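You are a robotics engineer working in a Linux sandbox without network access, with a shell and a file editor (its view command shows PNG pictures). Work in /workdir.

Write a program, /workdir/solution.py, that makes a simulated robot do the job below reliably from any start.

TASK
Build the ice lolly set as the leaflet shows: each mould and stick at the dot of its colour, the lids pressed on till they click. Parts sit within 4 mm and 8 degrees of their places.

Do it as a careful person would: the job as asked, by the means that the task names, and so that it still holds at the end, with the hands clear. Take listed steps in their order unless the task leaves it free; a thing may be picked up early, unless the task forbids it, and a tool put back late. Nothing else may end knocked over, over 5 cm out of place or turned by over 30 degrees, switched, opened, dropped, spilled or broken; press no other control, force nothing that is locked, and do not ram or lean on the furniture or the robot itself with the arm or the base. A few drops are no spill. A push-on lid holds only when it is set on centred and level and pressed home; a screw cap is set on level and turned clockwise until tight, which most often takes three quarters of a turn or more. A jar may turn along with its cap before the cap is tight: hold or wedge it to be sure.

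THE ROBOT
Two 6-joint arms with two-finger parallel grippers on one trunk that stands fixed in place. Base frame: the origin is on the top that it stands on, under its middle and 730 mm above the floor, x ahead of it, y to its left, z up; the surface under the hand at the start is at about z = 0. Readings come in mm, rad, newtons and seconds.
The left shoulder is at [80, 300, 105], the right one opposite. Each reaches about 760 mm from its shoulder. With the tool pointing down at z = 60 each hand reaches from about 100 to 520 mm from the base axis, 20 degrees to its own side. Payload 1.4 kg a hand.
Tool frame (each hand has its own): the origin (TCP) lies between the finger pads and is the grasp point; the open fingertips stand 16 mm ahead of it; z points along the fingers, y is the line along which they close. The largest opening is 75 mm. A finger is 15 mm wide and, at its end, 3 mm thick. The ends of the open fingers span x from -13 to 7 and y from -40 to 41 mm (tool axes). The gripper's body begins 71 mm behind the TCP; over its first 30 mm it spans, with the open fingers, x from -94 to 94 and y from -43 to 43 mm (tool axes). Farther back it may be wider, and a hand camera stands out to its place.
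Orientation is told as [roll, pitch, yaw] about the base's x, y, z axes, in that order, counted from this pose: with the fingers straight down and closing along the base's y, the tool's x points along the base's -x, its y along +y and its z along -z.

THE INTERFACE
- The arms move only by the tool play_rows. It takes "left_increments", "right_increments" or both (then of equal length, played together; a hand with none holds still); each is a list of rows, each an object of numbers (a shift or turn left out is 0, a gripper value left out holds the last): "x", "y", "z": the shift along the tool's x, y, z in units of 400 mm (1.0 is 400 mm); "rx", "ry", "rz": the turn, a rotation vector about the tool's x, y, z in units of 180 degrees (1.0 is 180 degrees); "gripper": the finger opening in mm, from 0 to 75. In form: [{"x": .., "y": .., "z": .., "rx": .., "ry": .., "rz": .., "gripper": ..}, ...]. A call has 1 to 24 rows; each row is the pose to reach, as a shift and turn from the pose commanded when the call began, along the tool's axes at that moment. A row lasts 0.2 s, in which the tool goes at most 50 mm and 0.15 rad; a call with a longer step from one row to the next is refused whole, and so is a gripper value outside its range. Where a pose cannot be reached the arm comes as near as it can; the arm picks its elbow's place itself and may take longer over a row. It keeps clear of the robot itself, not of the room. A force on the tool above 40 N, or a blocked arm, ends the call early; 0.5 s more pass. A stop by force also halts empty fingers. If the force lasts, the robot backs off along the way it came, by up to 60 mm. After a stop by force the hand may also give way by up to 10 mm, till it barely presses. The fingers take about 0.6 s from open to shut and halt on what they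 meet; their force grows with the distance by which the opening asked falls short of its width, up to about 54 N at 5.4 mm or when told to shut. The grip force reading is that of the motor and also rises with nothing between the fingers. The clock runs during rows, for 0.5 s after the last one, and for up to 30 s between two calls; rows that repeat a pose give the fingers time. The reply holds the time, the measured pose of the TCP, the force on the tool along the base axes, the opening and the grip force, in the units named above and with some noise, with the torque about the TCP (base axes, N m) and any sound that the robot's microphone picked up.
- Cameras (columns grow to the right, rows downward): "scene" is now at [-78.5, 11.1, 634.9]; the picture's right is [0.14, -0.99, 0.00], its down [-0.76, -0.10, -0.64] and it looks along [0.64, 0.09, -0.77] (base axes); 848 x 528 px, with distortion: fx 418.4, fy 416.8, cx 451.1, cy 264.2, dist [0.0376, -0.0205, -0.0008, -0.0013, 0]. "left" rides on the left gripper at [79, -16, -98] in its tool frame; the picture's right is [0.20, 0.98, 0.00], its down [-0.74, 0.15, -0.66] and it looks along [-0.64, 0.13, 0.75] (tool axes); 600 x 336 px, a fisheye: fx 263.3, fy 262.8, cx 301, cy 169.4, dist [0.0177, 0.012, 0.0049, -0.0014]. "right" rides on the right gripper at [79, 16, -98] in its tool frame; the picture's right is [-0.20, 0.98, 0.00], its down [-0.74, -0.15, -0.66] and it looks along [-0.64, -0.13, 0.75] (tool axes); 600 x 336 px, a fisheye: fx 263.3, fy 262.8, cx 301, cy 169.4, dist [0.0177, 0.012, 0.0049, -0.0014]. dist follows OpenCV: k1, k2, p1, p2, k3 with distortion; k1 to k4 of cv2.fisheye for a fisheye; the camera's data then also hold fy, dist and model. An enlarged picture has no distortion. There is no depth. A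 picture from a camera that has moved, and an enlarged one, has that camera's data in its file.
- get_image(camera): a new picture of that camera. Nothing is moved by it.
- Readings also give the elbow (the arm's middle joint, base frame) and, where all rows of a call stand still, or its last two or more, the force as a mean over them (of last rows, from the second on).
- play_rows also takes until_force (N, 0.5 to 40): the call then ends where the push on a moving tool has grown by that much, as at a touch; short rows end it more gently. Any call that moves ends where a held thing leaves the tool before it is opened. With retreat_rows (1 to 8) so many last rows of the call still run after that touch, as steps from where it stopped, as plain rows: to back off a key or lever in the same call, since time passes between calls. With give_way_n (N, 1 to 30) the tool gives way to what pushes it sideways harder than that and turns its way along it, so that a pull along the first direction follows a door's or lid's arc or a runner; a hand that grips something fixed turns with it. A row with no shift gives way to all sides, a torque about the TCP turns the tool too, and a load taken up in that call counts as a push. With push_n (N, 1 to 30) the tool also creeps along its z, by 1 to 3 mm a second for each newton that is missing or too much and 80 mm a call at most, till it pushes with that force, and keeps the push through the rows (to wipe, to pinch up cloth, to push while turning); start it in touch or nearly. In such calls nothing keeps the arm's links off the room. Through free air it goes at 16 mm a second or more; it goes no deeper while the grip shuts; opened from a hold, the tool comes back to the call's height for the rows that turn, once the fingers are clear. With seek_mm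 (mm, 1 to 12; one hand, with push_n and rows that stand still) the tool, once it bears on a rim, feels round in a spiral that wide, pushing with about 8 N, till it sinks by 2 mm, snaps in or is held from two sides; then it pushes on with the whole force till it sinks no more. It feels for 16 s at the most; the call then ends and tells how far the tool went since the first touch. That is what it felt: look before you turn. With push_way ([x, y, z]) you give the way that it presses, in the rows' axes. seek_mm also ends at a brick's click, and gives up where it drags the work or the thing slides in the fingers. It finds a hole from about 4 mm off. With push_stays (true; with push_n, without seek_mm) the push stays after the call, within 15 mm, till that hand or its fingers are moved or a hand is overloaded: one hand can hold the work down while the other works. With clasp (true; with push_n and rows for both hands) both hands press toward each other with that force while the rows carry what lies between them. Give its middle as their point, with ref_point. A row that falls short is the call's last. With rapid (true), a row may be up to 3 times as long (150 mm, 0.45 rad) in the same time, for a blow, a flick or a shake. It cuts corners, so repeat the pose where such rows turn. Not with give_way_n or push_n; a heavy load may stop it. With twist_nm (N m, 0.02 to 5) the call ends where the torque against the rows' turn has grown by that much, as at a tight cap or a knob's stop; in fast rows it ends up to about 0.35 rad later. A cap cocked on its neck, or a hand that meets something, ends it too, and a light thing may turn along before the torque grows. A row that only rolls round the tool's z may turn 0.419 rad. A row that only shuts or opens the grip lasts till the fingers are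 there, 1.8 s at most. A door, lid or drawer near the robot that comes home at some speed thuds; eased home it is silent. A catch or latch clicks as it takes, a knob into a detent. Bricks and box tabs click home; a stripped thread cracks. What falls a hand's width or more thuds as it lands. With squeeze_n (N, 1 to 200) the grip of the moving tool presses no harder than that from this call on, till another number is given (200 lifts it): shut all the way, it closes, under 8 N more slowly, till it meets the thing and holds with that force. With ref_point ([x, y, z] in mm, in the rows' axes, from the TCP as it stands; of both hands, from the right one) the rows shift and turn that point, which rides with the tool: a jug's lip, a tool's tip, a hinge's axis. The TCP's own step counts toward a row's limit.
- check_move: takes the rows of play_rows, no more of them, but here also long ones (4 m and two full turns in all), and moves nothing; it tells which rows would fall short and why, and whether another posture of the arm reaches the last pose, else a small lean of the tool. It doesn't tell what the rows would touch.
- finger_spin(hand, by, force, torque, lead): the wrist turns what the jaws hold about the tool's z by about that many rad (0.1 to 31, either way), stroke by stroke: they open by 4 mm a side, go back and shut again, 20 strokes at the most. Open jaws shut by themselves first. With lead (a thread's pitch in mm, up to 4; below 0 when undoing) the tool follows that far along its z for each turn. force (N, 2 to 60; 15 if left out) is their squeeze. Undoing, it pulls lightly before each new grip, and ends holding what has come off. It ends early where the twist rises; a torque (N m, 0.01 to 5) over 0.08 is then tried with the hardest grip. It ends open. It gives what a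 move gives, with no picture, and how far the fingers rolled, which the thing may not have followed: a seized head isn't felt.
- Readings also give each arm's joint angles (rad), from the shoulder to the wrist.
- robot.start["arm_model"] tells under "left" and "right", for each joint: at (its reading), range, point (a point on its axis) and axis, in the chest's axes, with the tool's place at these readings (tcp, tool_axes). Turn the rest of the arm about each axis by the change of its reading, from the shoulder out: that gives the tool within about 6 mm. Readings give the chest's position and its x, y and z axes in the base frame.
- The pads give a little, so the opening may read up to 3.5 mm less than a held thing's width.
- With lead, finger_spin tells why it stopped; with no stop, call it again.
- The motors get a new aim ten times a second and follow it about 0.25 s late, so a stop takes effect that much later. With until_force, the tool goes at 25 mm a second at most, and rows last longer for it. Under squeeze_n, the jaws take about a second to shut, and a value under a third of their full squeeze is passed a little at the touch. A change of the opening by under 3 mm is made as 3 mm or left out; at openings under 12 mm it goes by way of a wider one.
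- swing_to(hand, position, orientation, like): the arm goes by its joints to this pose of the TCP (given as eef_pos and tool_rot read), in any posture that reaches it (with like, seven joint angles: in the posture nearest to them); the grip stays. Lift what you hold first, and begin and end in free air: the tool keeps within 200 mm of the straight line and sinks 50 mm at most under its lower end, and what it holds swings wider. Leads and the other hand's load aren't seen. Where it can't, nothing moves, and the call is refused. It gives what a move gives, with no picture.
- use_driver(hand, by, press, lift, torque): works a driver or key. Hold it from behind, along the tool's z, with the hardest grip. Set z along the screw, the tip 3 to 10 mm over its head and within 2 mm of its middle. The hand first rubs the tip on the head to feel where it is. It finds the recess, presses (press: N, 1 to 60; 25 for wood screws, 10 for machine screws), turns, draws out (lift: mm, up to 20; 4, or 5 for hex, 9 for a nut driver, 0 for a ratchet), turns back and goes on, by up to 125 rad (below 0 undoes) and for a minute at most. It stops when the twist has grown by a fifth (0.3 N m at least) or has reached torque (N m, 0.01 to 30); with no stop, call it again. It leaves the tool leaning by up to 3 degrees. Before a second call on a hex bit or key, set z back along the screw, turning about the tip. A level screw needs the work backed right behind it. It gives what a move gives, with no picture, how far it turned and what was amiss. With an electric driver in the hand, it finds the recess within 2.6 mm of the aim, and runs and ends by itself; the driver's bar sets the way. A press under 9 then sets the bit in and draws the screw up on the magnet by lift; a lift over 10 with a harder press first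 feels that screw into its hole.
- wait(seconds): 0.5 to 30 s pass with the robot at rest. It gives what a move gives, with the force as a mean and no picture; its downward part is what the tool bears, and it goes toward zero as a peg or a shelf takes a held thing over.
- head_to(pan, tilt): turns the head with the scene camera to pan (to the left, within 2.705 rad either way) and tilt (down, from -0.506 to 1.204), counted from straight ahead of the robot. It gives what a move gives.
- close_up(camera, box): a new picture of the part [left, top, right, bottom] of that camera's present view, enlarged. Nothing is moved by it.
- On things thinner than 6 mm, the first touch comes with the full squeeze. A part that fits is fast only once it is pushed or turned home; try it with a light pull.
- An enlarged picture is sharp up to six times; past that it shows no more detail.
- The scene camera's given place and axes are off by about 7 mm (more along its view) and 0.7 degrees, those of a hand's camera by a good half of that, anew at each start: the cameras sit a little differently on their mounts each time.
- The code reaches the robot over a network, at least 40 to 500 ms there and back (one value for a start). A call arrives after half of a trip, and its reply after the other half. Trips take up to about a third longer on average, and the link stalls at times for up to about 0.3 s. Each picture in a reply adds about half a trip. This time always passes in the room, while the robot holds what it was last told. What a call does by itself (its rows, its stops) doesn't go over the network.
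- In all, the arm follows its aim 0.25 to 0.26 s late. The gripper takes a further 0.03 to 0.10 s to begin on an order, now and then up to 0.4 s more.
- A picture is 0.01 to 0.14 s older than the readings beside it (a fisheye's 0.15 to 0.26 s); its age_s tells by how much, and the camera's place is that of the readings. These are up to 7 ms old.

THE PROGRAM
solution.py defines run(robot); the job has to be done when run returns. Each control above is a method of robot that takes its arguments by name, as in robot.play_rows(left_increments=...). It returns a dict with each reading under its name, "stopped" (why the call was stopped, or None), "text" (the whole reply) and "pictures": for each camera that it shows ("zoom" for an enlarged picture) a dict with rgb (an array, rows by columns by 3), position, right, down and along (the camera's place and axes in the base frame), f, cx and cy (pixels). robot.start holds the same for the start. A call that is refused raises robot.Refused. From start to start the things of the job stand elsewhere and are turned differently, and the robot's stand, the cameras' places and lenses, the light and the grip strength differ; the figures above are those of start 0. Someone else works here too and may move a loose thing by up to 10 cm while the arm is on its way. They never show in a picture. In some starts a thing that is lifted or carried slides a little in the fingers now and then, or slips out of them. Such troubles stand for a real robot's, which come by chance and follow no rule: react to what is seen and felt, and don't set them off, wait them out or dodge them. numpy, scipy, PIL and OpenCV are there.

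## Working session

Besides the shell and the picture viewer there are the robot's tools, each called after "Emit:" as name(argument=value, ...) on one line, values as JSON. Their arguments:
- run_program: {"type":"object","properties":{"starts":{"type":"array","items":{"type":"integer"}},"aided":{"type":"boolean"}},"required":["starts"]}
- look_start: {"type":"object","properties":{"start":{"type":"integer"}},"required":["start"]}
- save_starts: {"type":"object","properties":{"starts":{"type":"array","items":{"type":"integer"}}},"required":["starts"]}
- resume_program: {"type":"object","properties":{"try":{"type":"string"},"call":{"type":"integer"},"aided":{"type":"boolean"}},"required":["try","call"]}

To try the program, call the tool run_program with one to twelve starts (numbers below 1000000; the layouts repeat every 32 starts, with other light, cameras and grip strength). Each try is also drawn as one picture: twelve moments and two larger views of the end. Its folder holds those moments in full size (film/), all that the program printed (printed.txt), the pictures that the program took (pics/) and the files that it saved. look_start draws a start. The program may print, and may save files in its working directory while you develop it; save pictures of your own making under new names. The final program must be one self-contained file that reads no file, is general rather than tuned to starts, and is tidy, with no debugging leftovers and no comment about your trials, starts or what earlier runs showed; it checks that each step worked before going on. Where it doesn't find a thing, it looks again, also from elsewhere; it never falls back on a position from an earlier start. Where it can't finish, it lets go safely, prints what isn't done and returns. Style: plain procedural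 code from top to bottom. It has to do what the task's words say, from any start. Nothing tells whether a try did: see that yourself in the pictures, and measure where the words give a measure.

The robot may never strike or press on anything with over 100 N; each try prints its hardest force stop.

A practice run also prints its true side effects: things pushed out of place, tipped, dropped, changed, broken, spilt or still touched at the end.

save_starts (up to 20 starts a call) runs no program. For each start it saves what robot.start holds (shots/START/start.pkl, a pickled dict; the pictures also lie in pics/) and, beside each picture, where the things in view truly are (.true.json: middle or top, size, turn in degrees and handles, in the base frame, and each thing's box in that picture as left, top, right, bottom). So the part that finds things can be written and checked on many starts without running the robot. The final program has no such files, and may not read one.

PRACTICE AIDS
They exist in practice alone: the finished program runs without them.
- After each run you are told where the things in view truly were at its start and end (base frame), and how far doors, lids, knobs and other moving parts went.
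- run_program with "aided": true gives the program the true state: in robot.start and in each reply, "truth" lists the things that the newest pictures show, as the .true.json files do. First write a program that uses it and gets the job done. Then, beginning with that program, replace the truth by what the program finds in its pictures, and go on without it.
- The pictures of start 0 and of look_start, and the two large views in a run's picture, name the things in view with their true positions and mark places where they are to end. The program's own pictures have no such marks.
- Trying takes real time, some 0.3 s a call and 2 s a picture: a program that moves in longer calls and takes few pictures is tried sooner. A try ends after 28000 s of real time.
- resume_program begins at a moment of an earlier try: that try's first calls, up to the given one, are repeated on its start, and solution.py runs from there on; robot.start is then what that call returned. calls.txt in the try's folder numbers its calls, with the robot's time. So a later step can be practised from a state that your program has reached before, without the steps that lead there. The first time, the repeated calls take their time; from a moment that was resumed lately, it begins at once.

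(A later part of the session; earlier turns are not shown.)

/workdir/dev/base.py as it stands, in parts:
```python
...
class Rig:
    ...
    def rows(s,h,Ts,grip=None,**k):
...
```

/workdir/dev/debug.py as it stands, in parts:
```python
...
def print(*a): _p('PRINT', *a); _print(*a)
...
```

View /workdir/tmp/a.png

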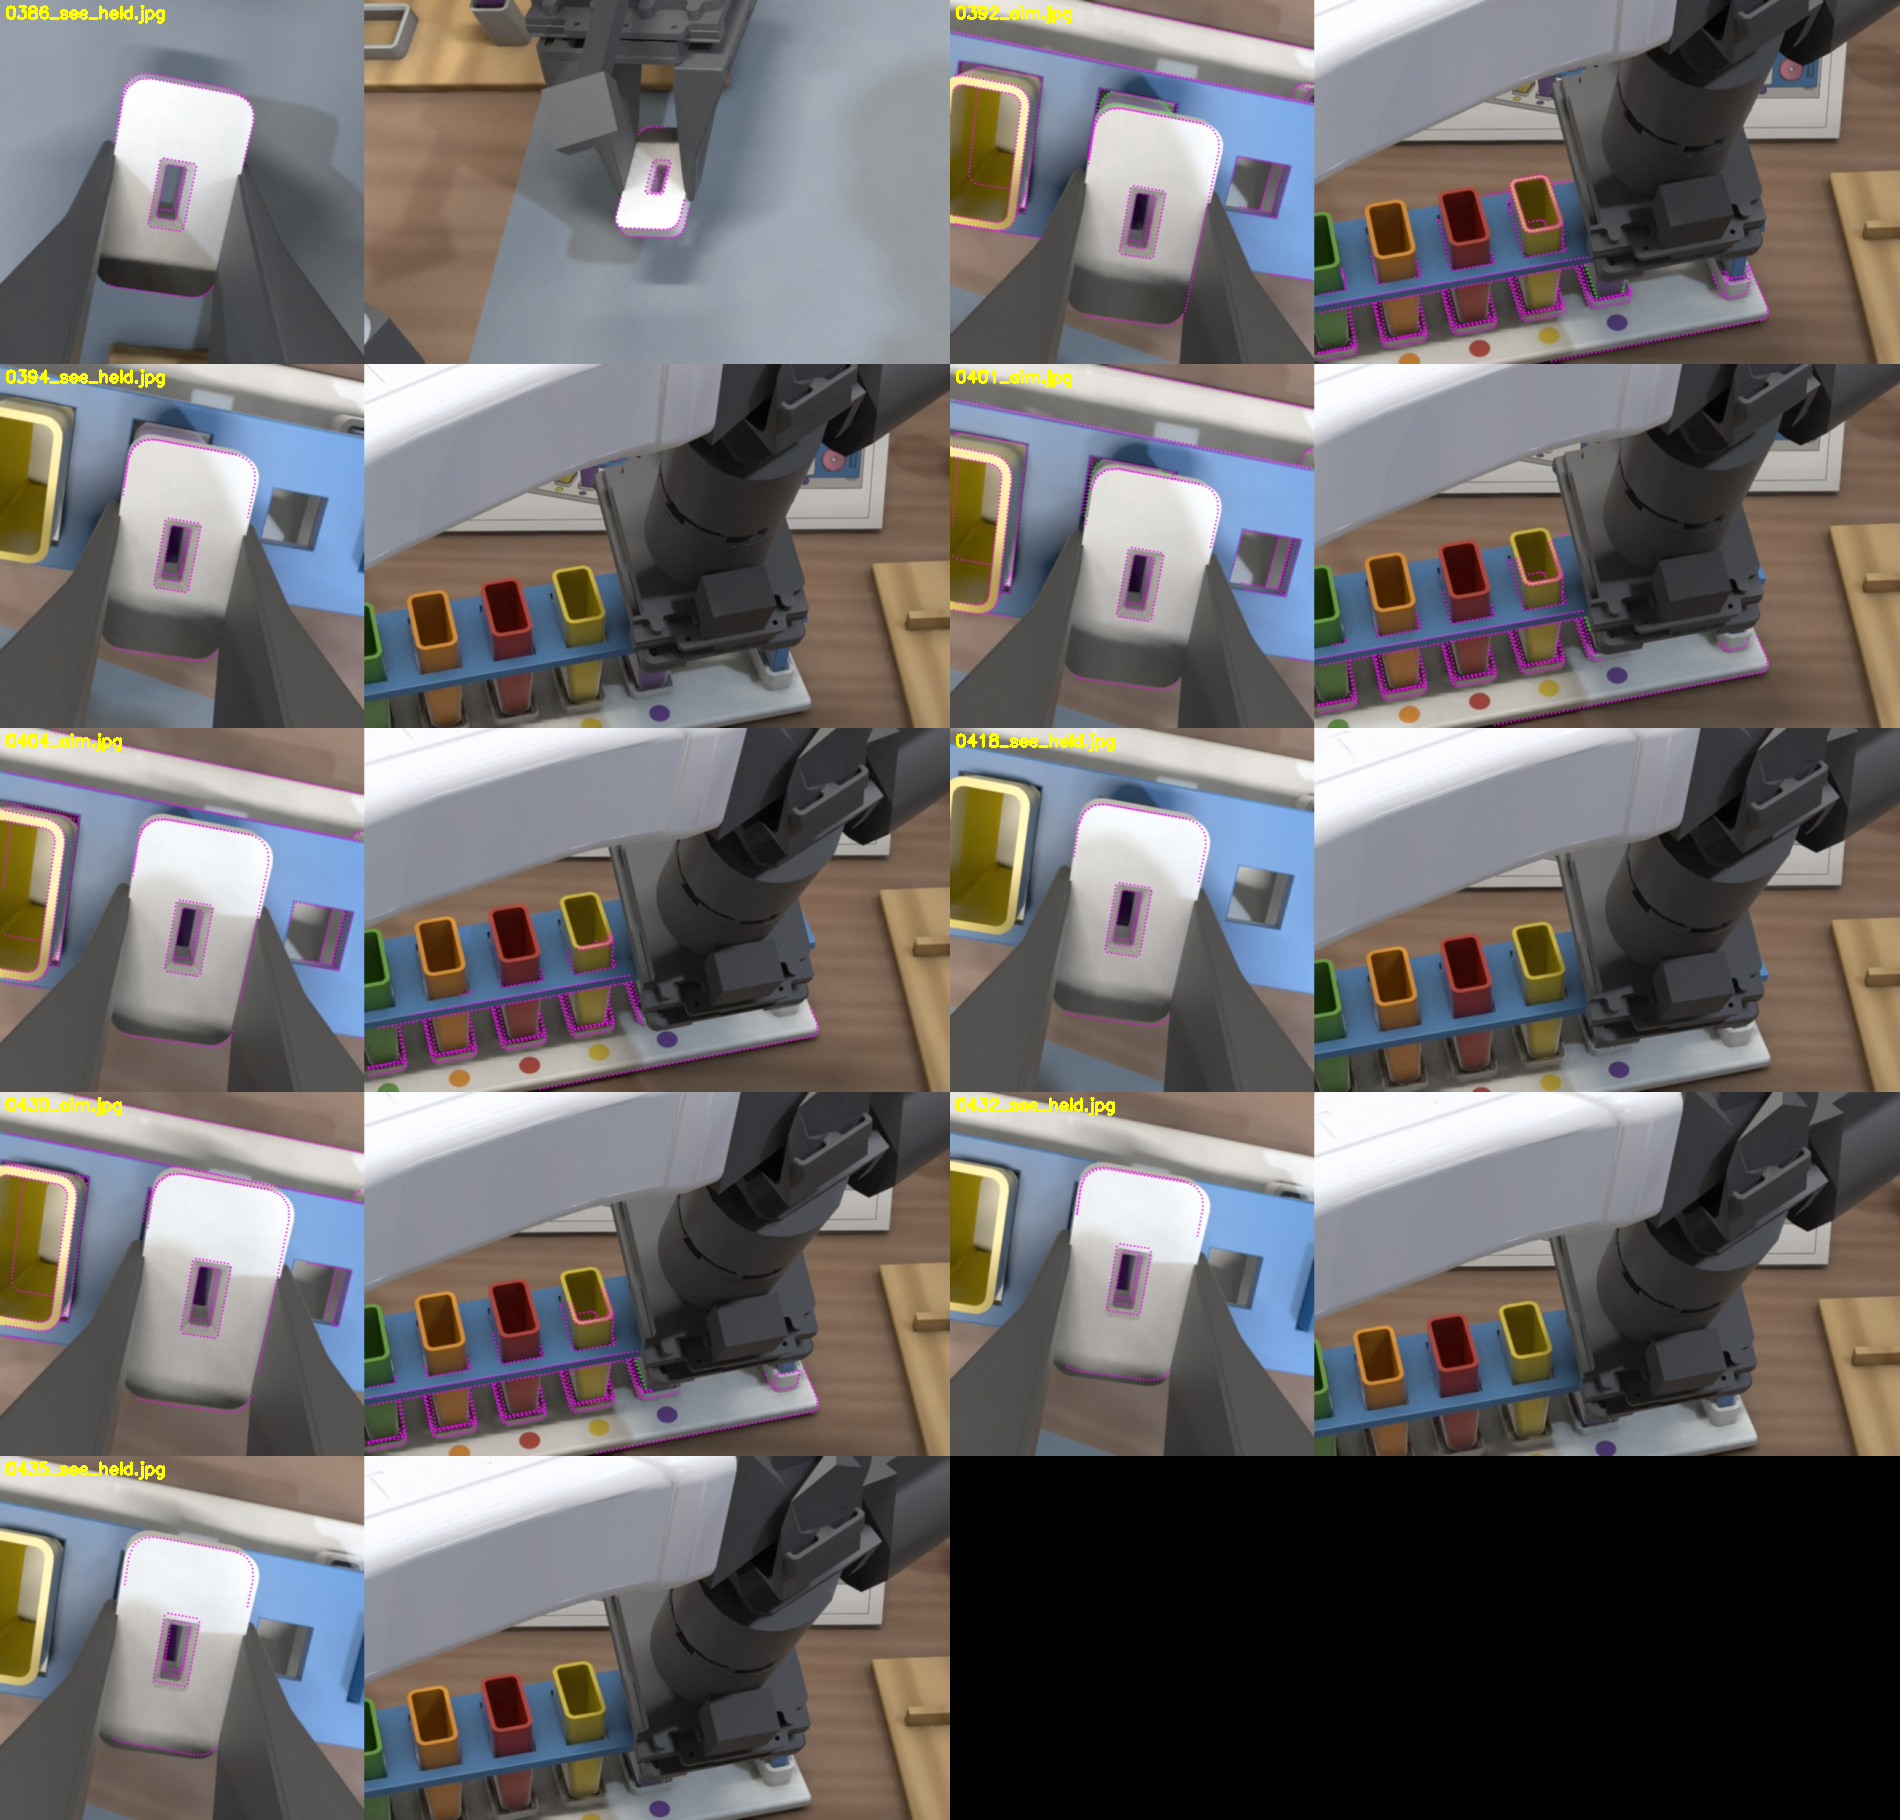

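```bash
cd /workdir; cat > dev/st3.py <<'EOF'
import sys,glob,re,collections
import numpy as np
kind=sys.argv[1]; rows=[]
for pat in sys.argv[2:]:
  for d in sorted(glob.glob(f'/workdir/runs/{pat}*')):
    on=False
    for l in open(d+'/log.txt'):
        if 'PLAN' in l:
            on=f' {kind} ' in l and 'DRAG' not in l and ' x None' not in l
            if on:
                g=re.findall(r"'(\d+) \[[^\]]*\] \[([^\]]*)\]'",l); w=g[-1][0]; z=[float(x) for x in g[-1][1].split()]
                hand=re.search(r'(left|right) cost',l).group(1); meet='meet' in l
                if meet: hand='left' if hand=='right' else 'right'
                r=dict(run=d.split('/')[-1]+l.split()[0],w=w,tilt=np.degrees(np.arccos(-z[2])),hand=hand,meet=meet,x=re.search(r' x (\S+)',l).group(1),rot=[],tries=0,seen=[],high=[])
        elif on:
            m=re.search(r'look (see_held|aim) hand \[[^\]]*\] \| \[([^\]]*)\].*?\| \w+ (\S+)/(\d+)',l)
            if m and m.group(1)=='aim': r['rot'].append([float(x) for x in m.group(2).split()]); r['seen'].append((float(m.group(3)),int(m.group(4))))
            if re.search(r'settle \(0\.[69], 7\)',l): r['tries']+=1
            m=re.search(r'press 8 .* high (\S+)',l)
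            if m: r['high'].append(float(m.group(1)))
            if 'PLACED' in l or 'FAILED' in l or 'PRINT' in l:
                r['out']=l.split()[3]; on=False
                if r['rot']: rows.append(r)
by=collections.defaultdict(list)
for r in rows: by[r['w'],r['hand']].append(r)
for k,L in sorted(by.items()):
    S=np.array([np.sum(r['rot'],0) for r in L])
    print(k,len(L),'first try',sum(r['tries']==1 and r['out']=='PLACED' for r in L),'failed',sum(r['out']!='PLACED' for r in L),'rms slip',np.round(np.sqrt((S**2).mean(0)),1),'mean',np.round(S.mean(0),1),'tilt',round(np.mean([r['tilt'] for r in L])))
for r in rows:
    if r['tries']!=1 or r['out']!='PLACED': print(r['run'],r['w'],r['hand'],'x',r['x'],f"t{r['tilt']:.0f}",'meet'*r['meet'],r['tries'],r['out'],np.round(np.sum(r['rot'],0),1),r['seen'][:3],r['high'])
EOF
python3 dev/st3.py lid 043 044; python3 dev/st3.py mould 043 044;  python3 dev/st3.py frame 043 044; python3 dev/st3.py filler 043 044
```

```text
('28', 'left') 8 first try 7 failed 1 rms slip [0.4 0.2 1.5 0.2 4.5 0.2] mean [-0.   0.1  0.4  0.  -1.7 -0.1] tilt 10
('28', 'right') 1 first try 0 failed 0 rms slip [0.2 0.  0.2 0.1 0.2 0.2] mean [ 0.2  0.  -0.2  0.1 -0.2  0.2] tilt 0
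('48', 'left') 72 first try 61 failed 2 rms slip [0.7 0.1 1.  0.4 0.4 0.4] mean [ 0.   0.   0.  -0.1  0.1 -0.1] tilt 16
('48', 'right') 10 first try 9 failed 1 rms slip [0.2 0.1 0.3 0.4 0.3 0.4] mean [-0.2 -0.   0.3  0.3 -0.   0.3] tilt 11
043_start66[347 28 right x 60 t0  3 PLACED [ 0.2  0.  -0.2  0.1 -0.2  0.2] [(0.92, 96), (0.88, 121), (0.97, 97)] [6.2, 6.2, 2.0]
043_start71[471 48 left x -20 t26  1 FAILED [-0.4  0.2  0.7 -0.3 -0.3 -0.2] [(0.78, 169), (0.8, 129), (0.63, 146)] [4.0]
043_start71[568 48 right x -60 t37 meet 1 FAILED [0.1 0.3 0.  0.4 0.5 0.1] [(0.54, 140), (0.63, 153)] [-2.0]
043_start71[772 48 left x -60 t26  3 FAILED [ 0.1 -0.1 -0.2  0.   0.4  0. ] [(0.8, 148), (0.83, 126), (0.82, 129)] [5.6, 6.2, 7.3]
043_start75[495 48 left x -100 t26  2 PLACED [ 0.   0.1  0.1  0.1 -1.1  0. ] [(0.96, 227), (0.97, 196), (0.98, 196)] [5.4, 1.5]
044_start69[418 48 left x 20 t26  2 PLACED [-0.3  0.   0.5 -0.2 -0.1 -0.2] [(0.91, 203), (0.86, 134), (0.9, 210)] [4.6, -0.4]
044_start69[512 48 left x -60 t0  2 PLACED [-0.2  0.1  0.2 -0.3 -0.2 -0.3] [(0.79, 152), (0.71, 131), (0.85, 125)] [6.5, 0.5]
044_start71[485 48 left x -60 t26  2 PLACED [-0.2  0.1  0.2  0.  -0.1 -0. ] [(0.8, 195), (0.59, 177), (0.81, 148)] [6.2, -0.5]
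044_start77[376 28 left x 60 t26  1 FAILED [ -0.9   0.4   4.2  -0.2 -12.8  -0.2] [(0.45, 79), (0.56, 61), (0.76, 65)] [0.1]
044_start77[567 48 left x -60 t26  2 PLACED [ 0.1 -0.1 -0.2 -0.2  0.7 -0.2] [(0.76, 155), (0.79, 116), (0.78, 139)] [5.8, 1.1]
044_start78[404 48 left x 20 t26  3 PLACED [-0.2  0.   0.5 -0.4 -0.2 -0.5] [(0.72, 191), (0.72, 133), (0.75, 156)] [5.3, 4.0, 1.2]
044_start82[428 48 left x 20 t26  2 PLACED [-0.2 -0.1  0.3 -0.3 -0.2 -0.2] [(0.87, 225), (0.86, 158), (0.89, 181)] [4.2, -0.4]
044_start82[484 48 left x -20 t26  3 PLACED [-0.2  0.1  0.6 -0.4 -0.1 -0.4] [(0.82, 144), (0.8, 117), (0.69, 137)] [4.8, 4.1, 0.2]
044_start82[556 48 left x -60 t0  2 PLACED [ 0.4 -0.3 -0.8 -0.7  0.8 -0.3] [(0.84, 127), (0.73, 122), (0.72, 137)] [4.6, 0.3]
('22', 'left') 34 first try 33 failed 0 rms slip [1.2 0.3 1.1 0.5 1.4 0.5] mean [ 0.7 -0.  -0.5  0.2 -0.3  0. ] tilt 35
('22', 'right') 3 first try 3 failed 0 rms slip [2.6 0.6 2.6 2.1 1.1 2.2] mean [ 2.5  0.5 -1.9  1.3  0.9  1.6] tilt 36
('40', 'left') 47 first try 46 failed 0 rms slip [0.5 0.2 0.6 0.4 0.5 0.4] mean [ 0.3 -0.  -0.4  0.   0.1  0.1] tilt 28
('40', 'right') 6 first try 6 failed 0 rms slip [1.1 0.2 1.5 0.5 0.4 0.6] mean [ 0.6  0.1  0.3  0.2  0.3 -0.3] tilt 35
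043_start71[330 22 left x -100 t46  2 PLACED [-0.7  0.2  0.2 -0.7  0.8 -0.5] [(0.84, 244), (0.71, 250), (0.81, 258)] [-13.6, -58.5]
044_start82[251 40 left x 60 t37  2 PLACED [ 1.  -0.6 -1.3 -0.8 -0.2 -0.1] [(0.9, 342), (0.88, 323), (0.81, 324)] [-17.2]
('56', 'right') 36 first try 36 failed 0 rms slip [0.4 0.1 0.4 0.4 0.6 0.3] mean [ 0.  -0.1 -0.  -0.3  0.2 -0.3] tilt 29
('38', 'right') 13 first try 13 failed 0 rms slip [0.5 0.2 0.9 0.4 1.1 0.3] mean [ 0.1  0.1  0.1 -0.1  0.5 -0.1] tilt 26
```

```bash
cd /workdir; wc -l src/*.py; cat src/p1*.py src/p2*.py
```

```text
    97 src/p1_geometry.py
   196 src/p2_shapes.py
   167 src/p3_arm.py
   259 src/p4_vision.py
   386 src/p5_survey.py
   268 src/p6_motion.py
   241 src/p7_plan.py
   551 src/p8_work.py
  2165 total
"""Builds the ice lolly set: end frames, deck, moulds, lids, sticks and filler, in the leaflet's order.

Every thing has a small shape model whose edges are fitted to the pictures. The stand's base also
serves to calibrate the scene camera and both arms. Lengths are in mm, angles in rad, and a pose is
a 4 x 4 matrix in the robot's base frame.
"""
from contextlib import suppress
from itertools import product
from types import SimpleNamespace as Record

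import cv2
import numpy as np
from numpy.linalg import inv, norm
from scipy.optimize import least_squares

# ---------------------------------------------------------------- poses

DEG = np.pi / 180
X, Y, Z = np.eye(3)


def pose(place=(0, 0, 0), turn=(0, 0, 0)):
    """The pose at this place, turned by this rotation vector."""
    out = np.eye(4)
    out[:3, :3] = cv2.Rodrigues(np.array(turn, float))[0]
    out[:3, 3] = place
    return out


def spin(axis, angle):
    """The turn about an axis; for many angles, many turns."""
    cross = np.zeros((4, 4))
    cross[:3, :3] = np.cross(np.eye(3), axis)
    angle = np.asarray(angle, float)[..., None, None]
    return np.eye(4) + np.sin(angle) * cross + (1 - np.cos(angle)) * (cross @ cross)


def slide(axis, distance):
    """The shift along an axis; for many distances, many shifts."""
    return np.eye(4) + np.asarray(distance, float)[..., None, None] * (pose(axis) - np.eye(4))


def raised(T, height):
    return slide(Z, height) @ T


def turn_of(T):
    """The rotation vector of a pose."""
    return cv2.Rodrigues(np.ascontiguousarray(T[:3, :3]))[0].ravel()


def carry(T, points):
    return np.asarray(points, float) @ T[:3, :3].T + T[:3, 3]


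def placed(T, balls):
    """Balls (x, y, z, radius) carried to a pose, or to each of many."""
    places = balls[:, :3] @ np.swapaxes(T[..., :3, :3], -1, -2) + T[..., None, :3, 3]
    return np.concatenate([places, np.broadcast_to(balls[:, 3:], places.shape[:-1] + (1,))], -1)


def unit(v):
    return v / (norm(v, axis=-1, keepdims=True) + 1e-12)


def nudge(frame, step):
    """The motion that shifts and turns by the six numbers of step, along the axes of frame."""
    return frame @ pose(step[:3], step[3:]) @ inv(frame)


def offset(frame, motion):
    """The six numbers of a motion along the axes of frame: the inverse of nudge."""
    local = inv(frame) @ motion @ frame
    return np.r_[local[:3, 3], turn_of(local)]


def blend(A, B, share):
    """The pose at this share of the straight way from A to B."""
    out = A @ pose(turn=turn_of(inv(A) @ B) * share)
    out[:3, 3] = A[:3, 3] + (B[:3, 3] - A[:3, 3]) * share
    return out


def gap_between(A, B):
    """Distance and angle between two poses."""
    return norm(A[:3, 3] - B[:3, 3]), norm(turn_of(inv(A) @ B))


def heading(v):
    return np.arctan2(v[..., 1], v[..., 0])


def spread(shift, rise, tilt, yaw):
    """How far a pose may be off: sideways and up in mm, in tilt and yaw in degrees."""
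    return np.array([shift, shift, rise, tilt * DEG, tilt * DEG, yaw * DEG])


# ---------------------------------------------------------------- shapes

def oblong(z, width, length, radius=0.0, at=(0, 0), steps=3):
    """A level ring of points: a rectangle with rounded corners."""
    points = []
    for k, (sx, sy) in enumerate([(1, 1), (-1, 1), (-1, -1), (1, -1)]):
        for a in (k + np.arange(steps + 1) / max(steps, 1)) * np.pi / 2:
            points.append([at[0] + sx * (width / 2 - radius) + radius * np.cos(a),
                           at[1] + sy * (length / 2 - radius) + radius * np.sin(a), z])
    return np.array(points)


def square(z, width, length, at=(0, 0)):
    return oblong(z, width, length, 0, at, 0)


def circle(z, diameter, at=(0, 0), count=24):
    a = np.arange(count) * 2 * np.pi / count
    return np.stack([at[0] + diameter / 2 * np.cos(a), at[1] + diameter / 2 * np.sin(a), np.full(count, z)], 1)


def loft(rings, first=-Z, last=Z, caps=(True, True)):
    """A skin over rings, as edges (both ends, normals to the left and right) and triangles.

    first and last are the normals of the faces that adjoin the first and the last ring.
    """
    here = np.array(rings, float)
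    onward = np.roll(here, -1, 1)
    count = here.shape[1]
    sides = unit(np.cross(onward[1:] - here[:-1], here[1:] - onward[:-1]))
    normals = np.concatenate([np.tile(first, (1, count, 1)), sides, np.tile(last, (1, count, 1))])
    edges = [np.stack([here, onward, normals[1:], normals[:-1]], 2),
             np.stack([here[:-1], here[1:], np.roll(sides, 1, 1), sides], 2)]
    faces = [np.stack([here[:-1], onward[:-1], onward[1:]], 2), np.stack([here[:-1], onward[1:], here[1:]], 2)]
    for capped, ring in zip(caps, (here[0][::-1], here[-1])):
        if capped:
            faces.append(np.stack([np.tile(ring[0], (count - 2, 1)), ring[1:-1], ring[2:]], 1))
    return np.concatenate([e.reshape(-1, 4, 3) for e in edges]), np.concatenate([f.reshape(-1, 3, 3) for f in faces])


def boss(rings):
    """A hollow wall that stands on a level face."""
    return loft(rings, first=Z, caps=(False, False))


def block(low, high, width, length, x=0, y=0):
    return loft([square(low, width, length, (x, y)), square(high, width, length, (x, y))])


def filling(box):
    """A block that hides what lies behind it, but has no edges to look for."""
    edges, faces = block(*box)
    return edges[:0], faces


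def balls_in(middle, half):
    """Balls (x, y, z, radius) that fill a box."""
    radius = half.min()
    counts = np.ceil(2 * (half - radius) / max(1.6 * radius, 9)).astype(int) + 1
    grid = np.meshgrid(*[np.linspace(radius - h, h - radius, min(n, 24)) for h, n in zip(half, counts)])
    return np.c_[np.stack(grid, -1).reshape(-1, 3) + middle, np.full(grid[0].size, max(radius, 1.3 * radius - 3.6))]


def shape(boxes, solids=None, trims=()):
    """Boxes (low, high, width, length, x, y) to keep clear of, and the skins that pictures show.

    The solids make the silhouette; the trims add detail to them.
    """
    solids = solids or [filling(box) for box in boxes]
    boxes = np.array([(tuple(box) + (0, 0))[:6] for box in boxes], float)
    middles, halves = np.c_[boxes[:, 4:], boxes[:, :2].mean(1)], np.c_[boxes[:, 2:4], boxes[:, 1] - boxes[:, 0]] / 2
    edges, faces = (np.concatenate(column) for column in zip(*solids, *trims))
    lumps = [np.unique(skin[1].reshape(-1, 3), axis=0) for skin in solids]
    low, high = (middles - halves).min(0), (middles + halves).max(0)
    return Record(edges=edges, faces=faces, lumps=lumps, corners=np.concatenate(lumps), middle=(low + high) / 2,
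                  half=(high - low) / 2, radius=norm(high - low) / 2, box_middles=middles, box_halves=halves,
                  balls=np.concatenate([balls_in(*box) for box in zip(middles, halves)]))


SEATS = [-100, -60, -20, 20, 60]     # along the base: the five moulds' rims, with the dots before them
SOCKETS = [-132, 132]
FILLER_SEAT = 102
DOT_ROW, PLATE, SHOULDER = -33, 12, 50
TRAY, RAILS, HOLDER, HOLDER_PITCH = 9, 21, 35, 54


def base_shape():
    arc = np.linspace(0.05, np.pi / 2, 4)
    edge = [(2.8 * (1 - np.cos(a)), 2.8 * np.sin(a)) for a in arc]
    edge += [(PLATE - z, r) for z, r in edge[::-1]]
    rim = [(PLATE, 25.7, 42.1, 3.6), (18, 25.7, 42.1, 3.6), (18, 23.5, 39.8, 2), (16, 19.6, 36, 0.5),
           (PLATE, 19.6, 36, 0.5)]
    socket = [(PLATE, 16.7, 64.7, 4.5), (26, 16.7, 64.7, 4.5), (26, 11.5, 59.5, 1.5), (24.5, 8.55, 56.55, 0.3),
              (PLATE, 8.55, 56.55, 0.3)]
    return shape([(0, PLATE, 296, 90), (PLATE, 18, 186, 42, -20, 0)] + [(PLATE, 26, 17, 65, x, 0) for x in SOCKETS],
                 [loft([oblong(z, 290.4 + 2 * r, 84.4 + 2 * r, r) for z, r in edge])],
                 [boss([oblong(*ring, (x, 0), 2) for ring in profile])
                  for profile, places in ((rim, SEATS), (socket, SOCKETS)) for x in places])


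def deck_shape():
    holes = sorted([(x, 23.4, 41.5) for x in SEATS] + [(x, 9.5, 25.4) for x in SOCKETS] + [(FILLER_SEAT, 17.2, 17.2)])
    ends = [-143] + [x + side * width / 2 for x, width, _ in holes for side in (-1, 1)] + [143]
    boxes = [(0, 6, b - a, 56, (a + b) / 2, 0) for a, b in zip(ends[::2], ends[1::2])]
    boxes += [(0, 6, width, 28 - length / 2, x, side * (14 + length / 4))
              for x, width, length in holes for side in (-1, 1)]
    walls = [loft([square(z, width, length, (x, 0)) for z in (6, 0)], Z, -Z, (False, False))
             for x, width, length in holes]
    return shape(boxes, trims=walls + [loft([square(z, 286, 56) for z in (0, 6)], caps=(False, False))])


def rounded(*rings):
    return loft([oblong(*ring) for ring in rings])


def turned(*rings):
    return loft([circle(*ring) for ring in rings])


SHAPES = {
    "base": base_shape(),
    "deck": deck_shape(),
    "frame": shape([(0, SHOULDER, 8, 56), (SHOULDER, 68, 8, 24)],
                   [block(0, SHOULDER, 8, 56),
                    loft([square(SHOULDER, 8, 24), square(65, 8, 24), square(68, 4.2, 20.2)], Z, caps=(False, True))]),
    "mould": shape([(0, 20, 19, 36), (20, 75, 22, 40)],
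                   [rounded((0, 16, 33, 4), (44, 22, 40, 4.7), (75, 22, 40, 4.7), (75, 17.5, 35.5, 2.8),
                            (40, 17.5, 35.5, 2.8))]),
    "lid": shape([(0, 6, 17, 35), (6, 15, 28, 48)],
                 [rounded((6, 28, 48, 5), (15, 28, 48, 5), (15, 8, 16, 0.3), (13, 4.6, 12.6, 0.2), (6.5, 4.6, 12.6, 0.2)),
                  rounded((5.5, 4.6, 12.6, 0.2), (0, 4.6, 12.6, 0.2), (0, 15, 33, 2), (2, 17, 35, 2.5), (6, 17, 35, 2.5))]),
    "stick": shape([(0, 60, 4, 12), (60, 98, 10, 24)],
                   [rounded((0, 2, 6, 0.9), (5, 3.9, 12, 1.1), (60, 3.9, 12, 1.1)),
                    rounded((60, 10, 22, 3), (67, 10, 24, 3), (90, 10, 24, 3), (98, 8, 18, 3))]),
    "filler": shape([(0, 34, 16, 16), (34, 46, 28, 28), (46, 64, 38, 24), (46, 64, 24, 38)],
                    [turned((0, 12.4), (12, 16), (34, 16)),
                     turned((34, 24), (52, 38), (64, 38), (64, 34), (52, 34), (38, 20))]),
    "dot": shape([(0, 0.1, 12, 12)], [loft([circle(0, 12, count=12)])]),
    # The tray of the sticks and moulds, from the middle stick's foot, and that of the deck, from the deck's.
    "stick tray": shape([(-TRAY, 0, 270, 220, 0, -5)]
                        + [(0, HOLDER, 11.5, 19.5, HOLDER_PITCH * k, 0) for k in range(-2, 3)]
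                        + [(0, 12, 27, 44, HOLDER_PITCH * k, 74) for k in range(-2, 3)],
                        [rounded(*[(z, *size, (HOLDER_PITCH * k, y), 2) for z in (0, height)]) for k in range(-2, 3)
                         for size, y, height in (((11, 19, 3), 0, 35.5), ((27, 44, 4), 74, 12))]),
    "deck tray": shape([(-21, -12, 270, 180, 0, -50), (-12, 0, 10, 66, -76, 0), (-12, 0, 10, 66, 76, 0),
                        (-12, -2, 14.5, 64, 30, -96), (-12, -2, 14.5, 64, 95, -96), (-12, 15, 27, 27, -66, -97)]),
    "leaflet": shape([(0, 303, 80, 424, 40, 0)], [block(0, 300, 2, 420, 1, 0)]),
    "wall": shape([(0, 1500, 200, 3000, 100, 0)]),
    "table": shape([(-100, 0, 3000, 3000)]),
    "trunk": shape([(0, 30, 110, 110), (0, 800, 70, 70, -20, 0), (0, 150, 100, 100, 60, 300), (0, 150, 100, 100, 60, -300)]),
}


def thing(kind, colour=None, T=None):
    return Record(kind=kind, colour=colour, shape=SHAPES[kind], T=T, sunk=-1, seat=None, shifts=0, match=0, seen=0, support=0)


def middle_of(item):
    return carry(item.T, item.shape.middle)


def corners_of(item):
    return carry(item.T, item.shape.corners)


# For each kind of part, in the leaflet's order: the ways it can rest and which of them are steady, the
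# turns that leave it looking the same, the level of its foot in the stand, how deep it goes into its
# seat and into a holder, the kind that it is set into, and where it can be held (place, line of the
# fingers, width), the best first.
UPRIGHT, HALF_TURN, UPSIDE_DOWN = np.eye(4), spin(Z, np.pi), spin(Y, np.pi)
ON_FACE, ON_EDGE = spin(Y, np.pi / 2), spin(X, np.pi / 2)
KINDS = {
    "frame": Record(rests=[UPRIGHT, ON_FACE, ON_EDGE], steady=[0, 1], same=[UPRIGHT, HALF_TURN],
                    level=PLATE, depth=14, sunk=10, host=None,
                    holds=[((0, 0, 58), Y, 24), ((0, 0, 57), X, 8), ((0, 0, 42), Y, 56), ((0, 0, 42), X, 8),
                           ((0, 0, 14), Y, 56), ((0, 0, 14), X, 8)]),
    "deck": Record(rests=[UPRIGHT, ON_EDGE], steady=[0], same=[UPRIGHT, pose((0, 0, 6), X * np.pi)],
                   level=PLATE + SHOULDER, depth=18, sunk=-1, host="frame",
                   holds=[((0, 0, 3), X, 16.6), ((0, 0, 3), Y, 56), ((-50, 0, 3), Y, 56), ((50, 0, 3), Y, 56)]),
    "mould": Record(rests=[UPRIGHT, spin(Y, 87 * DEG), spin(X, 86 * DEG), UPSIDE_DOWN], steady=[0, 1, 2, 3],
                    same=[UPRIGHT, HALF_TURN], level=PLATE, depth=56, sunk=12, host="deck",
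                    holds=[((0, 0, z), line, min(width, foot + z / 7)) for z in (68, 57, 46, 35, 24, 13)
                           for line, width, foot in ((Y, 40, 33), (X, 22, 16))]),
    "lid": Record(rests=[UPRIGHT, UPSIDE_DOWN, ON_FACE], steady=[0, 1], same=[UPRIGHT, HALF_TURN],
                  level=81, depth=6, sunk=-1, host="mould",
                  holds=[((0, 0, 10.5), Y, 48), ((0, 0, 10.5), X, 28), ((0, 0, 7.5), Z, 15)]),
    "stick": Record(rests=[UPRIGHT, spin(Y, 87.5 * DEG), spin(X, 85 * DEG)], steady=[1], same=[UPRIGHT, HALF_TURN],
                    level=36, depth=60, sunk=38, host="lid",
                    holds=[((0, 0, 81), Y, 24), ((0, 0, 81), X, 10), ((0, 0, 42), Y, 12), ((0, 0, 42), X, 4)]),
    "filler": Record(rests=[UPRIGHT, spin(Y, 77 * DEG), UPSIDE_DOWN], steady=[1, 2],
                     same=list(spin(Z, np.arange(18) * 20 * DEG)), level=34, depth=34, sunk=-1, host="deck",
                     holds=[((0, 0, z), spin(Z, a)[:3, 0], width) for z, width in ((58, 38), (23, 16))
                            for a in np.arange(6) * 30 * DEG]),
}
```

```bash
cd /workdir; cat src/p7*.py
```

```text
# ---------------------------------------------------------------- planning

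STANDOFF, SPARE = 45, 12      # how far off the fingers wait, and how much wider than a part they open
# A grip: the tool's pose in the part's axes and the width that it holds; the same as the fingers come to the part.
GRIP = [("tool", float, (4, 4)), ("width", float), ("coming", float, (4, 4)), ("opening", float), ("cost", float)]


def seated(job, kind, x=None):
    return [item for item in job.parts if item.kind == kind and item.seat is not None and x in (None, item.seat)]


def hosts_of(job, kind, x):
    return seated(job, KINDS[kind].host, x if kind in ("lid", "stick") else None)


def drawn_pose(job, kind, x):
    """Where the leaflet shows a part of this kind, x along the base."""
    return job.base.T @ pose((x, 0, KINDS[kind].level))


def seat_pose(job, kind, x):
    """As drawn, but over the mouth of what takes the part, which has some play of its own."""
    shifts = []
    for host in hosts_of(job, kind, x):
        mouth = Z * host.shape.half[2] * (1 if host.kind == "deck" else 2)
        shifts.append(carry(host.T, mouth) - carry(drawn_pose(job, host.kind, host.seat), mouth))
    return pose(np.mean(shifts or [np.zeros(3)], 0) * (1, 1, 0)) @ drawn_pose(job, kind, x)


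def grips_of(job, kind, count=2000, skew=0.0):
    """Ways to hold a part, drawn by lot. Where the fingers come askew, it turns into line as they shut."""
    grips, holds = np.recarray(count, GRIP), KINDS[kind].holds
    rank = job.random.integers(len(holds), size=count)
    places, lines, grips.width = (np.array(column, float)[rank] for column in zip(*holds))
    y = lines * job.random.choice((-1, 1), (count, 1))
    z = unit(np.cross(y, np.where(np.abs(y[:, 2:]) < 0.9, Z, X)))
    frames = np.tile(UPRIGHT, (count, 1, 1))
    frames[:, :3] = np.stack([np.cross(y, z), y, z, places], 2)
    pitch, short = job.random.uniform((-np.pi, 2), (np.pi, 13), (count, 2)).T
    roll, yaw = job.random.uniform(-skew, skew, (2, count)) * job.random.integers(2, size=(2, count))
    tools, askew = spin(Y, pitch) @ slide(X, 2) @ slide(Z, -short), np.hypot(roll, yaw)
    grips.tool, grips.coming = frames @ tools, frames @ spin(Z, yaw) @ spin(X, roll) @ tools
    grips.opening = np.minimum(grips.width / np.cos(askew) + 20 * np.tan(askew) + SPARE, 75)
    grips.cost = 0.6 * rank / len(holds) + 0.02 * short + 0.15 * np.maximum(short - 10, 0) + (askew / (13 * DEG)) ** 2
    if kind == "stick":     # held by its flat faces, it has no give and binds easily
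        grips.cost += 3 * (grips.width < 11)
    return grips


def gap_cost(gaps):
    return np.where(gaps > 0.5, 2 * np.exp(-np.maximum(gaps, 0) / 5), np.inf)


def above(arm, T, height, straight=0):
    """The tool this far over T. Higher than straight, it leans outward as far as the wrist needs."""
    T = raised(T, height)
    for _ in range(4 if height > straight else 0):
        q = link_angles(arm, T) - arm.zero
        lean = 0.7 * np.clip(q[..., 3] - JOINT_HIGH[3] + 0.1, 0, 0.1)
        T[..., :3, :3] = (spin(Z, q[..., 0]) @ spin(Y, -lean) @ spin(Z, -q[..., 0]) @ T)[..., :3, :3]
    return T


def awkwardness(arm, tools, openings, depth, things, item=None, margin=0):
    """For each pose, how tight it is for the joints and among things to come down to it, the last depth mm straight."""
    costs = np.full(len(tools), np.inf)
    things = things + [thing("upper arm", T=link_poses(PARKED, hand)[1]) for hand in SIDE if hand != arm.hand]
    reached = np.flatnonzero((joint_room(link_angles(arm, tools) - arm.zero) > 0.04) & (tools[:, 2, 2] < 0))
    for some in np.array_split(reached, len(reached) // 400 + 1):
        ways = link_angles(arm, np.stack([above(arm, tools[some], height, depth)
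                                          for height in sorted({0, 14, 30, STANDOFF, depth})], 1))
        room, stretch = room_at(ways - arm.zero).min(1), np.maximum(1.1 - ways[..., 2].min(1), 0)
        costs[some] = np.where(room > 0.04 + 0.01 * margin, 0.08 / np.maximum(room, 0.04), np.inf)
        costs[some] += 0.3 * ways[:, 0, 4] ** 2 + 5 * stretch ** 2
        for heights in (slice(1), slice(1, None)):
            ways, some = ways[np.isfinite(costs[some])], some[np.isfinite(costs[some])]
            balls = arm_balls(arm, ways[:, heights], openings[some, None])
            gaps = clearance(balls, things, 25).min(1)
            if item is not None:
                gaps = np.minimum(gaps, 4 * clearance(balls, [item], 9).min(1) - 2)
            costs[some] += gap_cost(gaps - margin) / balls.shape[1]
    return costs


def lift_for(job, item):
    """How far the item has to go straight up to be free."""
    others = [other for other in everything(job) if other is not item and other.kind != "leaflet"]
    free = [height for height in (8, 18, 42) if clearance(balls_of(thing(item.kind, T=raised(item.T, height))), others) > 2]
    return min(free, default=KINDS[item.kind].depth + 12)


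def best_few(costs, count):
    order = np.argsort(costs)[:count]
    return order[np.isfinite(costs[order])]


def picks_for(job, arm, item, grips):
    """Those of the grips with which the arm can pick the item up, the easiest first."""
    tools, stretch = item.T @ grips.coming, norm(middle_of(item)[:2] - (60, 300 * SIDE[arm.hand])) / 560
    grips.cost += awkwardness(arm, tools, grips.opening, lift_for(job, item), obstacles(job, item), item)
    grips.cost += stretch ** 4 + 0.5 * (1 + tools[:, 2, 2]) + job.random.uniform(0, 0.5, len(grips)) * job.failures
    return grips[best_few(grips.cost, 1000)]


def seat_costs(job, arm, item, x, grips, margin=1.5):
    """For each grip, the cost of seating the part with it, and the pose of the part that is best for that."""
    goals = seat_pose(job, item.kind, x) @ KINDS[item.kind].same
    costs = np.array([awkwardness(arm, goal @ grips.tool, grips.width + 9, KINDS[item.kind].depth + 20,
                                  obstacles(job, item), thing(item.kind, T=goal), margin) for goal in goals])
    # With the fingers too steep or too flat, the wrist gives way under a push.
    tilts = np.arccos(np.clip(-(goals[:, None] @ grips.tool)[..., 2, 2], -1, 1))
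    costs += (6 if item.kind == "lid" else 1) * (tilts - 15 * DEG) ** 2
    return costs.min(0), goals[costs.argmin(0)]


def meeting(job, item, giver, taker, given, taken):
    """The cost and the part's pose for passing it in mid air from one grip to another."""
    count = 3000
    poses = (spin(Z, job.random.uniform(-np.pi, np.pi, count)) @ spin(Y, np.arccos(job.random.uniform(-1, 1, count)))
             @ spin(Z, job.random.uniform(-np.pi, np.pi, count)))
    poses[:, :3, 3] = job.random.uniform((280, -60, 190), (420, 60, 300), (count, 3)) - poses[:, :3, :3] @ item.shape.middle
    ways = [link_angles(arm, poses[:, None] @ grip.tool @ slide(Z, [0, -STANDOFF]))
            for arm, grip in ((giver, given), (taker, taken))]
    room = np.minimum(room_at(ways[0]), room_at(ways[1])).min(1)
    costs = np.where(room > 0.1, 0.15 / np.maximum(room, 0.1) + poses[:, 2, 3] / 400, np.inf)
    for k in np.argsort(costs)[:10]:
        if np.isfinite(costs[k]):
            balls = [arm_balls(arm, way[k], 60) for arm, way in zip((giver, taker), ways)]
            apart = [clearance(one[0], arm_parts(arm, arm.fix @ link_poses(way[k, 0], arm.hand), 60)[3:])
                     for one, arm, way in zip(balls, (taker, giver), ways[::-1])]
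            if min(apart + [clearance(one, obstacles(job, item)).min() for one in balls]) > 30:
                return costs[k], poses[k]
    return np.inf, None


def plan_passing(job, item, x, giver, firsts):
    """Plans for passing the item from one of these grips to the other hand, which seats it."""
    taker, seconds, pairs = other_arm(job, giver), grips_of(job, item.kind), []
    seconds.cost += seat_costs(job, taker, item, x, seconds)[0]
    seconds = seconds[best_few(seconds.cost, 100)]
    balls = [balls_of(part) for part in hand_parts(taker, seconds.tool, seconds.opening)]
    for first in firsts:
        hand = hand_parts(giver, first.tool, first.width + SPARE)
        gaps = np.minimum(clearance(np.concatenate(balls, -2), hand), clearance(balls[2], hand) - 15)
        costs = first.cost + seconds.cost + 2 * gap_cost((gaps - 3) / 2)
        pairs += [(costs[k], first, seconds[k]) for k in best_few(costs, 2)]
    plans = []
    for cost, first, second in sorted(pairs, key=lambda pair: pair[0])[:40]:
        more, T = meeting(job, item, giver, taker, first, second)
        if T is not None:
            plans.append(Record(cost=cost + more, item=item, x=x, arm=giver, grip=first, meeting=T, second=second))
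        if len(plans) == 4:
            break
    return plans


def cheapest(plans):
    return min(plans, key=lambda plan: plan.cost, default=Record(cost=np.inf))


def plan_for(job, item, x, thorough):
    """The cheapest way to bring the item to its seat: by one hand or, if thorough, also by both or by way of the table."""
    plans = []
    for count, skew in [(2000, 0), (40000, 24 * DEG)][:1 + thorough]:
        for arm in job.arms.values():
            picks = picks_for(job, arm, item, grips_of(job, item.kind, count, skew * (not in_holder(item))))
            costs = picks.cost + seat_costs(job, arm, item, x, picks)[0]
            options = [(costs[k], picks[k], x) for k in best_few(costs, 1)]
            if thorough and len(picks):
                options.append((picks[0].cost + 6.5 + 3 * item.shifts, picks[0], None))
                plans += plan_passing(job, item, x, arm, picks[:100])
            plans += [Record(cost=cost, item=item, x=goal, arm=arm, grip=grip, meeting=None) for cost, grip, goal in options]
        if cheapest(plans).cost < 6:
            break
    return cheapest(plans)


def empty_holders(job):
    """The poses in which a stick would stand in the holders that are free."""
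    trays = [item for item in job.fixtures if item.kind == "stick tray"]
    poses = [tray.T @ slide(X, HOLDER_PITCH * k) for tray in trays for k in range(-2, 3)]
    return [T for T in poses if not any(in_holder(item) and gap_between(item.T, T)[0] < 20 for item in job.parts)]


def plan_by_holder(job, item, x, arm, grips):
    """The cheapest plan for standing a stick in an empty holder, where a new grip can take it on to its seat."""
    lying, plans = item.T, []
    for T in empty_holders(job) if item.kind == "stick" else ():
        item.T = T
        onward = min(plan_for(job, item, x, False).cost, 7) + item.shifts
        for goal in T @ KINDS["stick"].same:
            costs = grips.cost + awkwardness(arm, goal @ grips.tool, grips.width + 9, HOLDER + 20, obstacles(job, item), item)
            plans += [Record(cost=costs[k] / 2 + onward, item=item, x=None, arm=arm, grip=grips[k], meeting=None, holder=goal)
                      for k in best_few(costs, 1)]
    item.T = lying
    return cheapest(plans)


def plan_dragging(job, item, count=10000):
    """Plans for drawing the item over the table, under the shut fingers, to where it is easy to pick up."""
    yaw, tilt, swing, way, far = job.random.uniform((-np.pi, -0.9, -0.6, -np.pi, 30), (np.pi, 0.9, 0.6, np.pi, 120), (count, 5)).T
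    tools = spin(Z, yaw) @ spin(Y, tilt) @ spin(X, swing) @ FINGERS_DOWN
    tips = placed(tools, np.c_[square(16, 10, 6, (2, 0)), np.zeros(4)])[..., :3]
    tools[:, :3, 3] = np.r_[middle_of(item)[:2], corners_of(item)[:, 2].max()] - tips[np.arange(count), tips[..., 2].argmin(1)]
    shifts = np.array([spin(Z, way) @ slide(X, share * far) @ spin(Z, -way) for share in (0, 0.25, 0.5, 0.75, 1)])
    things, lying, plans = obstacles(job, item), item.T, []
    free = clearance(placed(raised(shifts @ lying, 4), item.shape.balls), things)
    for arm in job.arms.values():
        costs, ends = np.where(free[1:].min(0) > min(free[0, 0], 2), -far / 100, np.inf), shifts[-1] @ lying
        for shift in shifts[::2]:
            some = np.isfinite(costs)
            costs[some] += awkwardness(arm, shift[some] @ tools[some], np.zeros(some.sum()), 8, things) / 3
        for k in [k for k in best_few(costs, 40) if allowed(job, arm, raised(tools[k], -15))][:10]:
            item.T = ends[k]
            after = min(picks_for(job, one, item, grips_of(job, item.kind)).cost.min(initial=8) for one in job.arms.values())
            plans.append(Record(cost=7 + (costs[k] + after) / 2, item=item, arm=arm, touch=inv(lying) @ tools[k],
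                                shift=shifts[-1, k]))
        item.T = lying
    return plans


def choose(job, seats):
    """The plan for the first of the seats that is easy to fill, else for the easiest."""
    wanted = [(item, x) for kind, colour, x in seats for item in loose_parts(job) if (item.kind, item.colour) == (kind, colour)]
    plans = []
    for thorough in (False, True):
        for item, x in wanted:
            plans.append(plan_for(job, item, x, thorough))
            if in_holder(item) and plans[-1].cost > 4:
                plans += [plan_by_holder(job, item, x, arm, picks_for(job, arm, item, grips_of(job, "stick", 6000)))
                          for arm in job.arms.values()]
            if cheapest(plans).cost < (7 if thorough else 4):
                return cheapest(plans)
    if wanted and cheapest(plans).cost > 10:
        park_both(job)
        plans += plan_dragging(job, wanted[job.failures % len(wanted)][0])
    if cheapest(plans).cost == np.inf:
        raise Stuck(f"no {seats[0][0]} can be taken hold of")
    return cheapest(plans)
```

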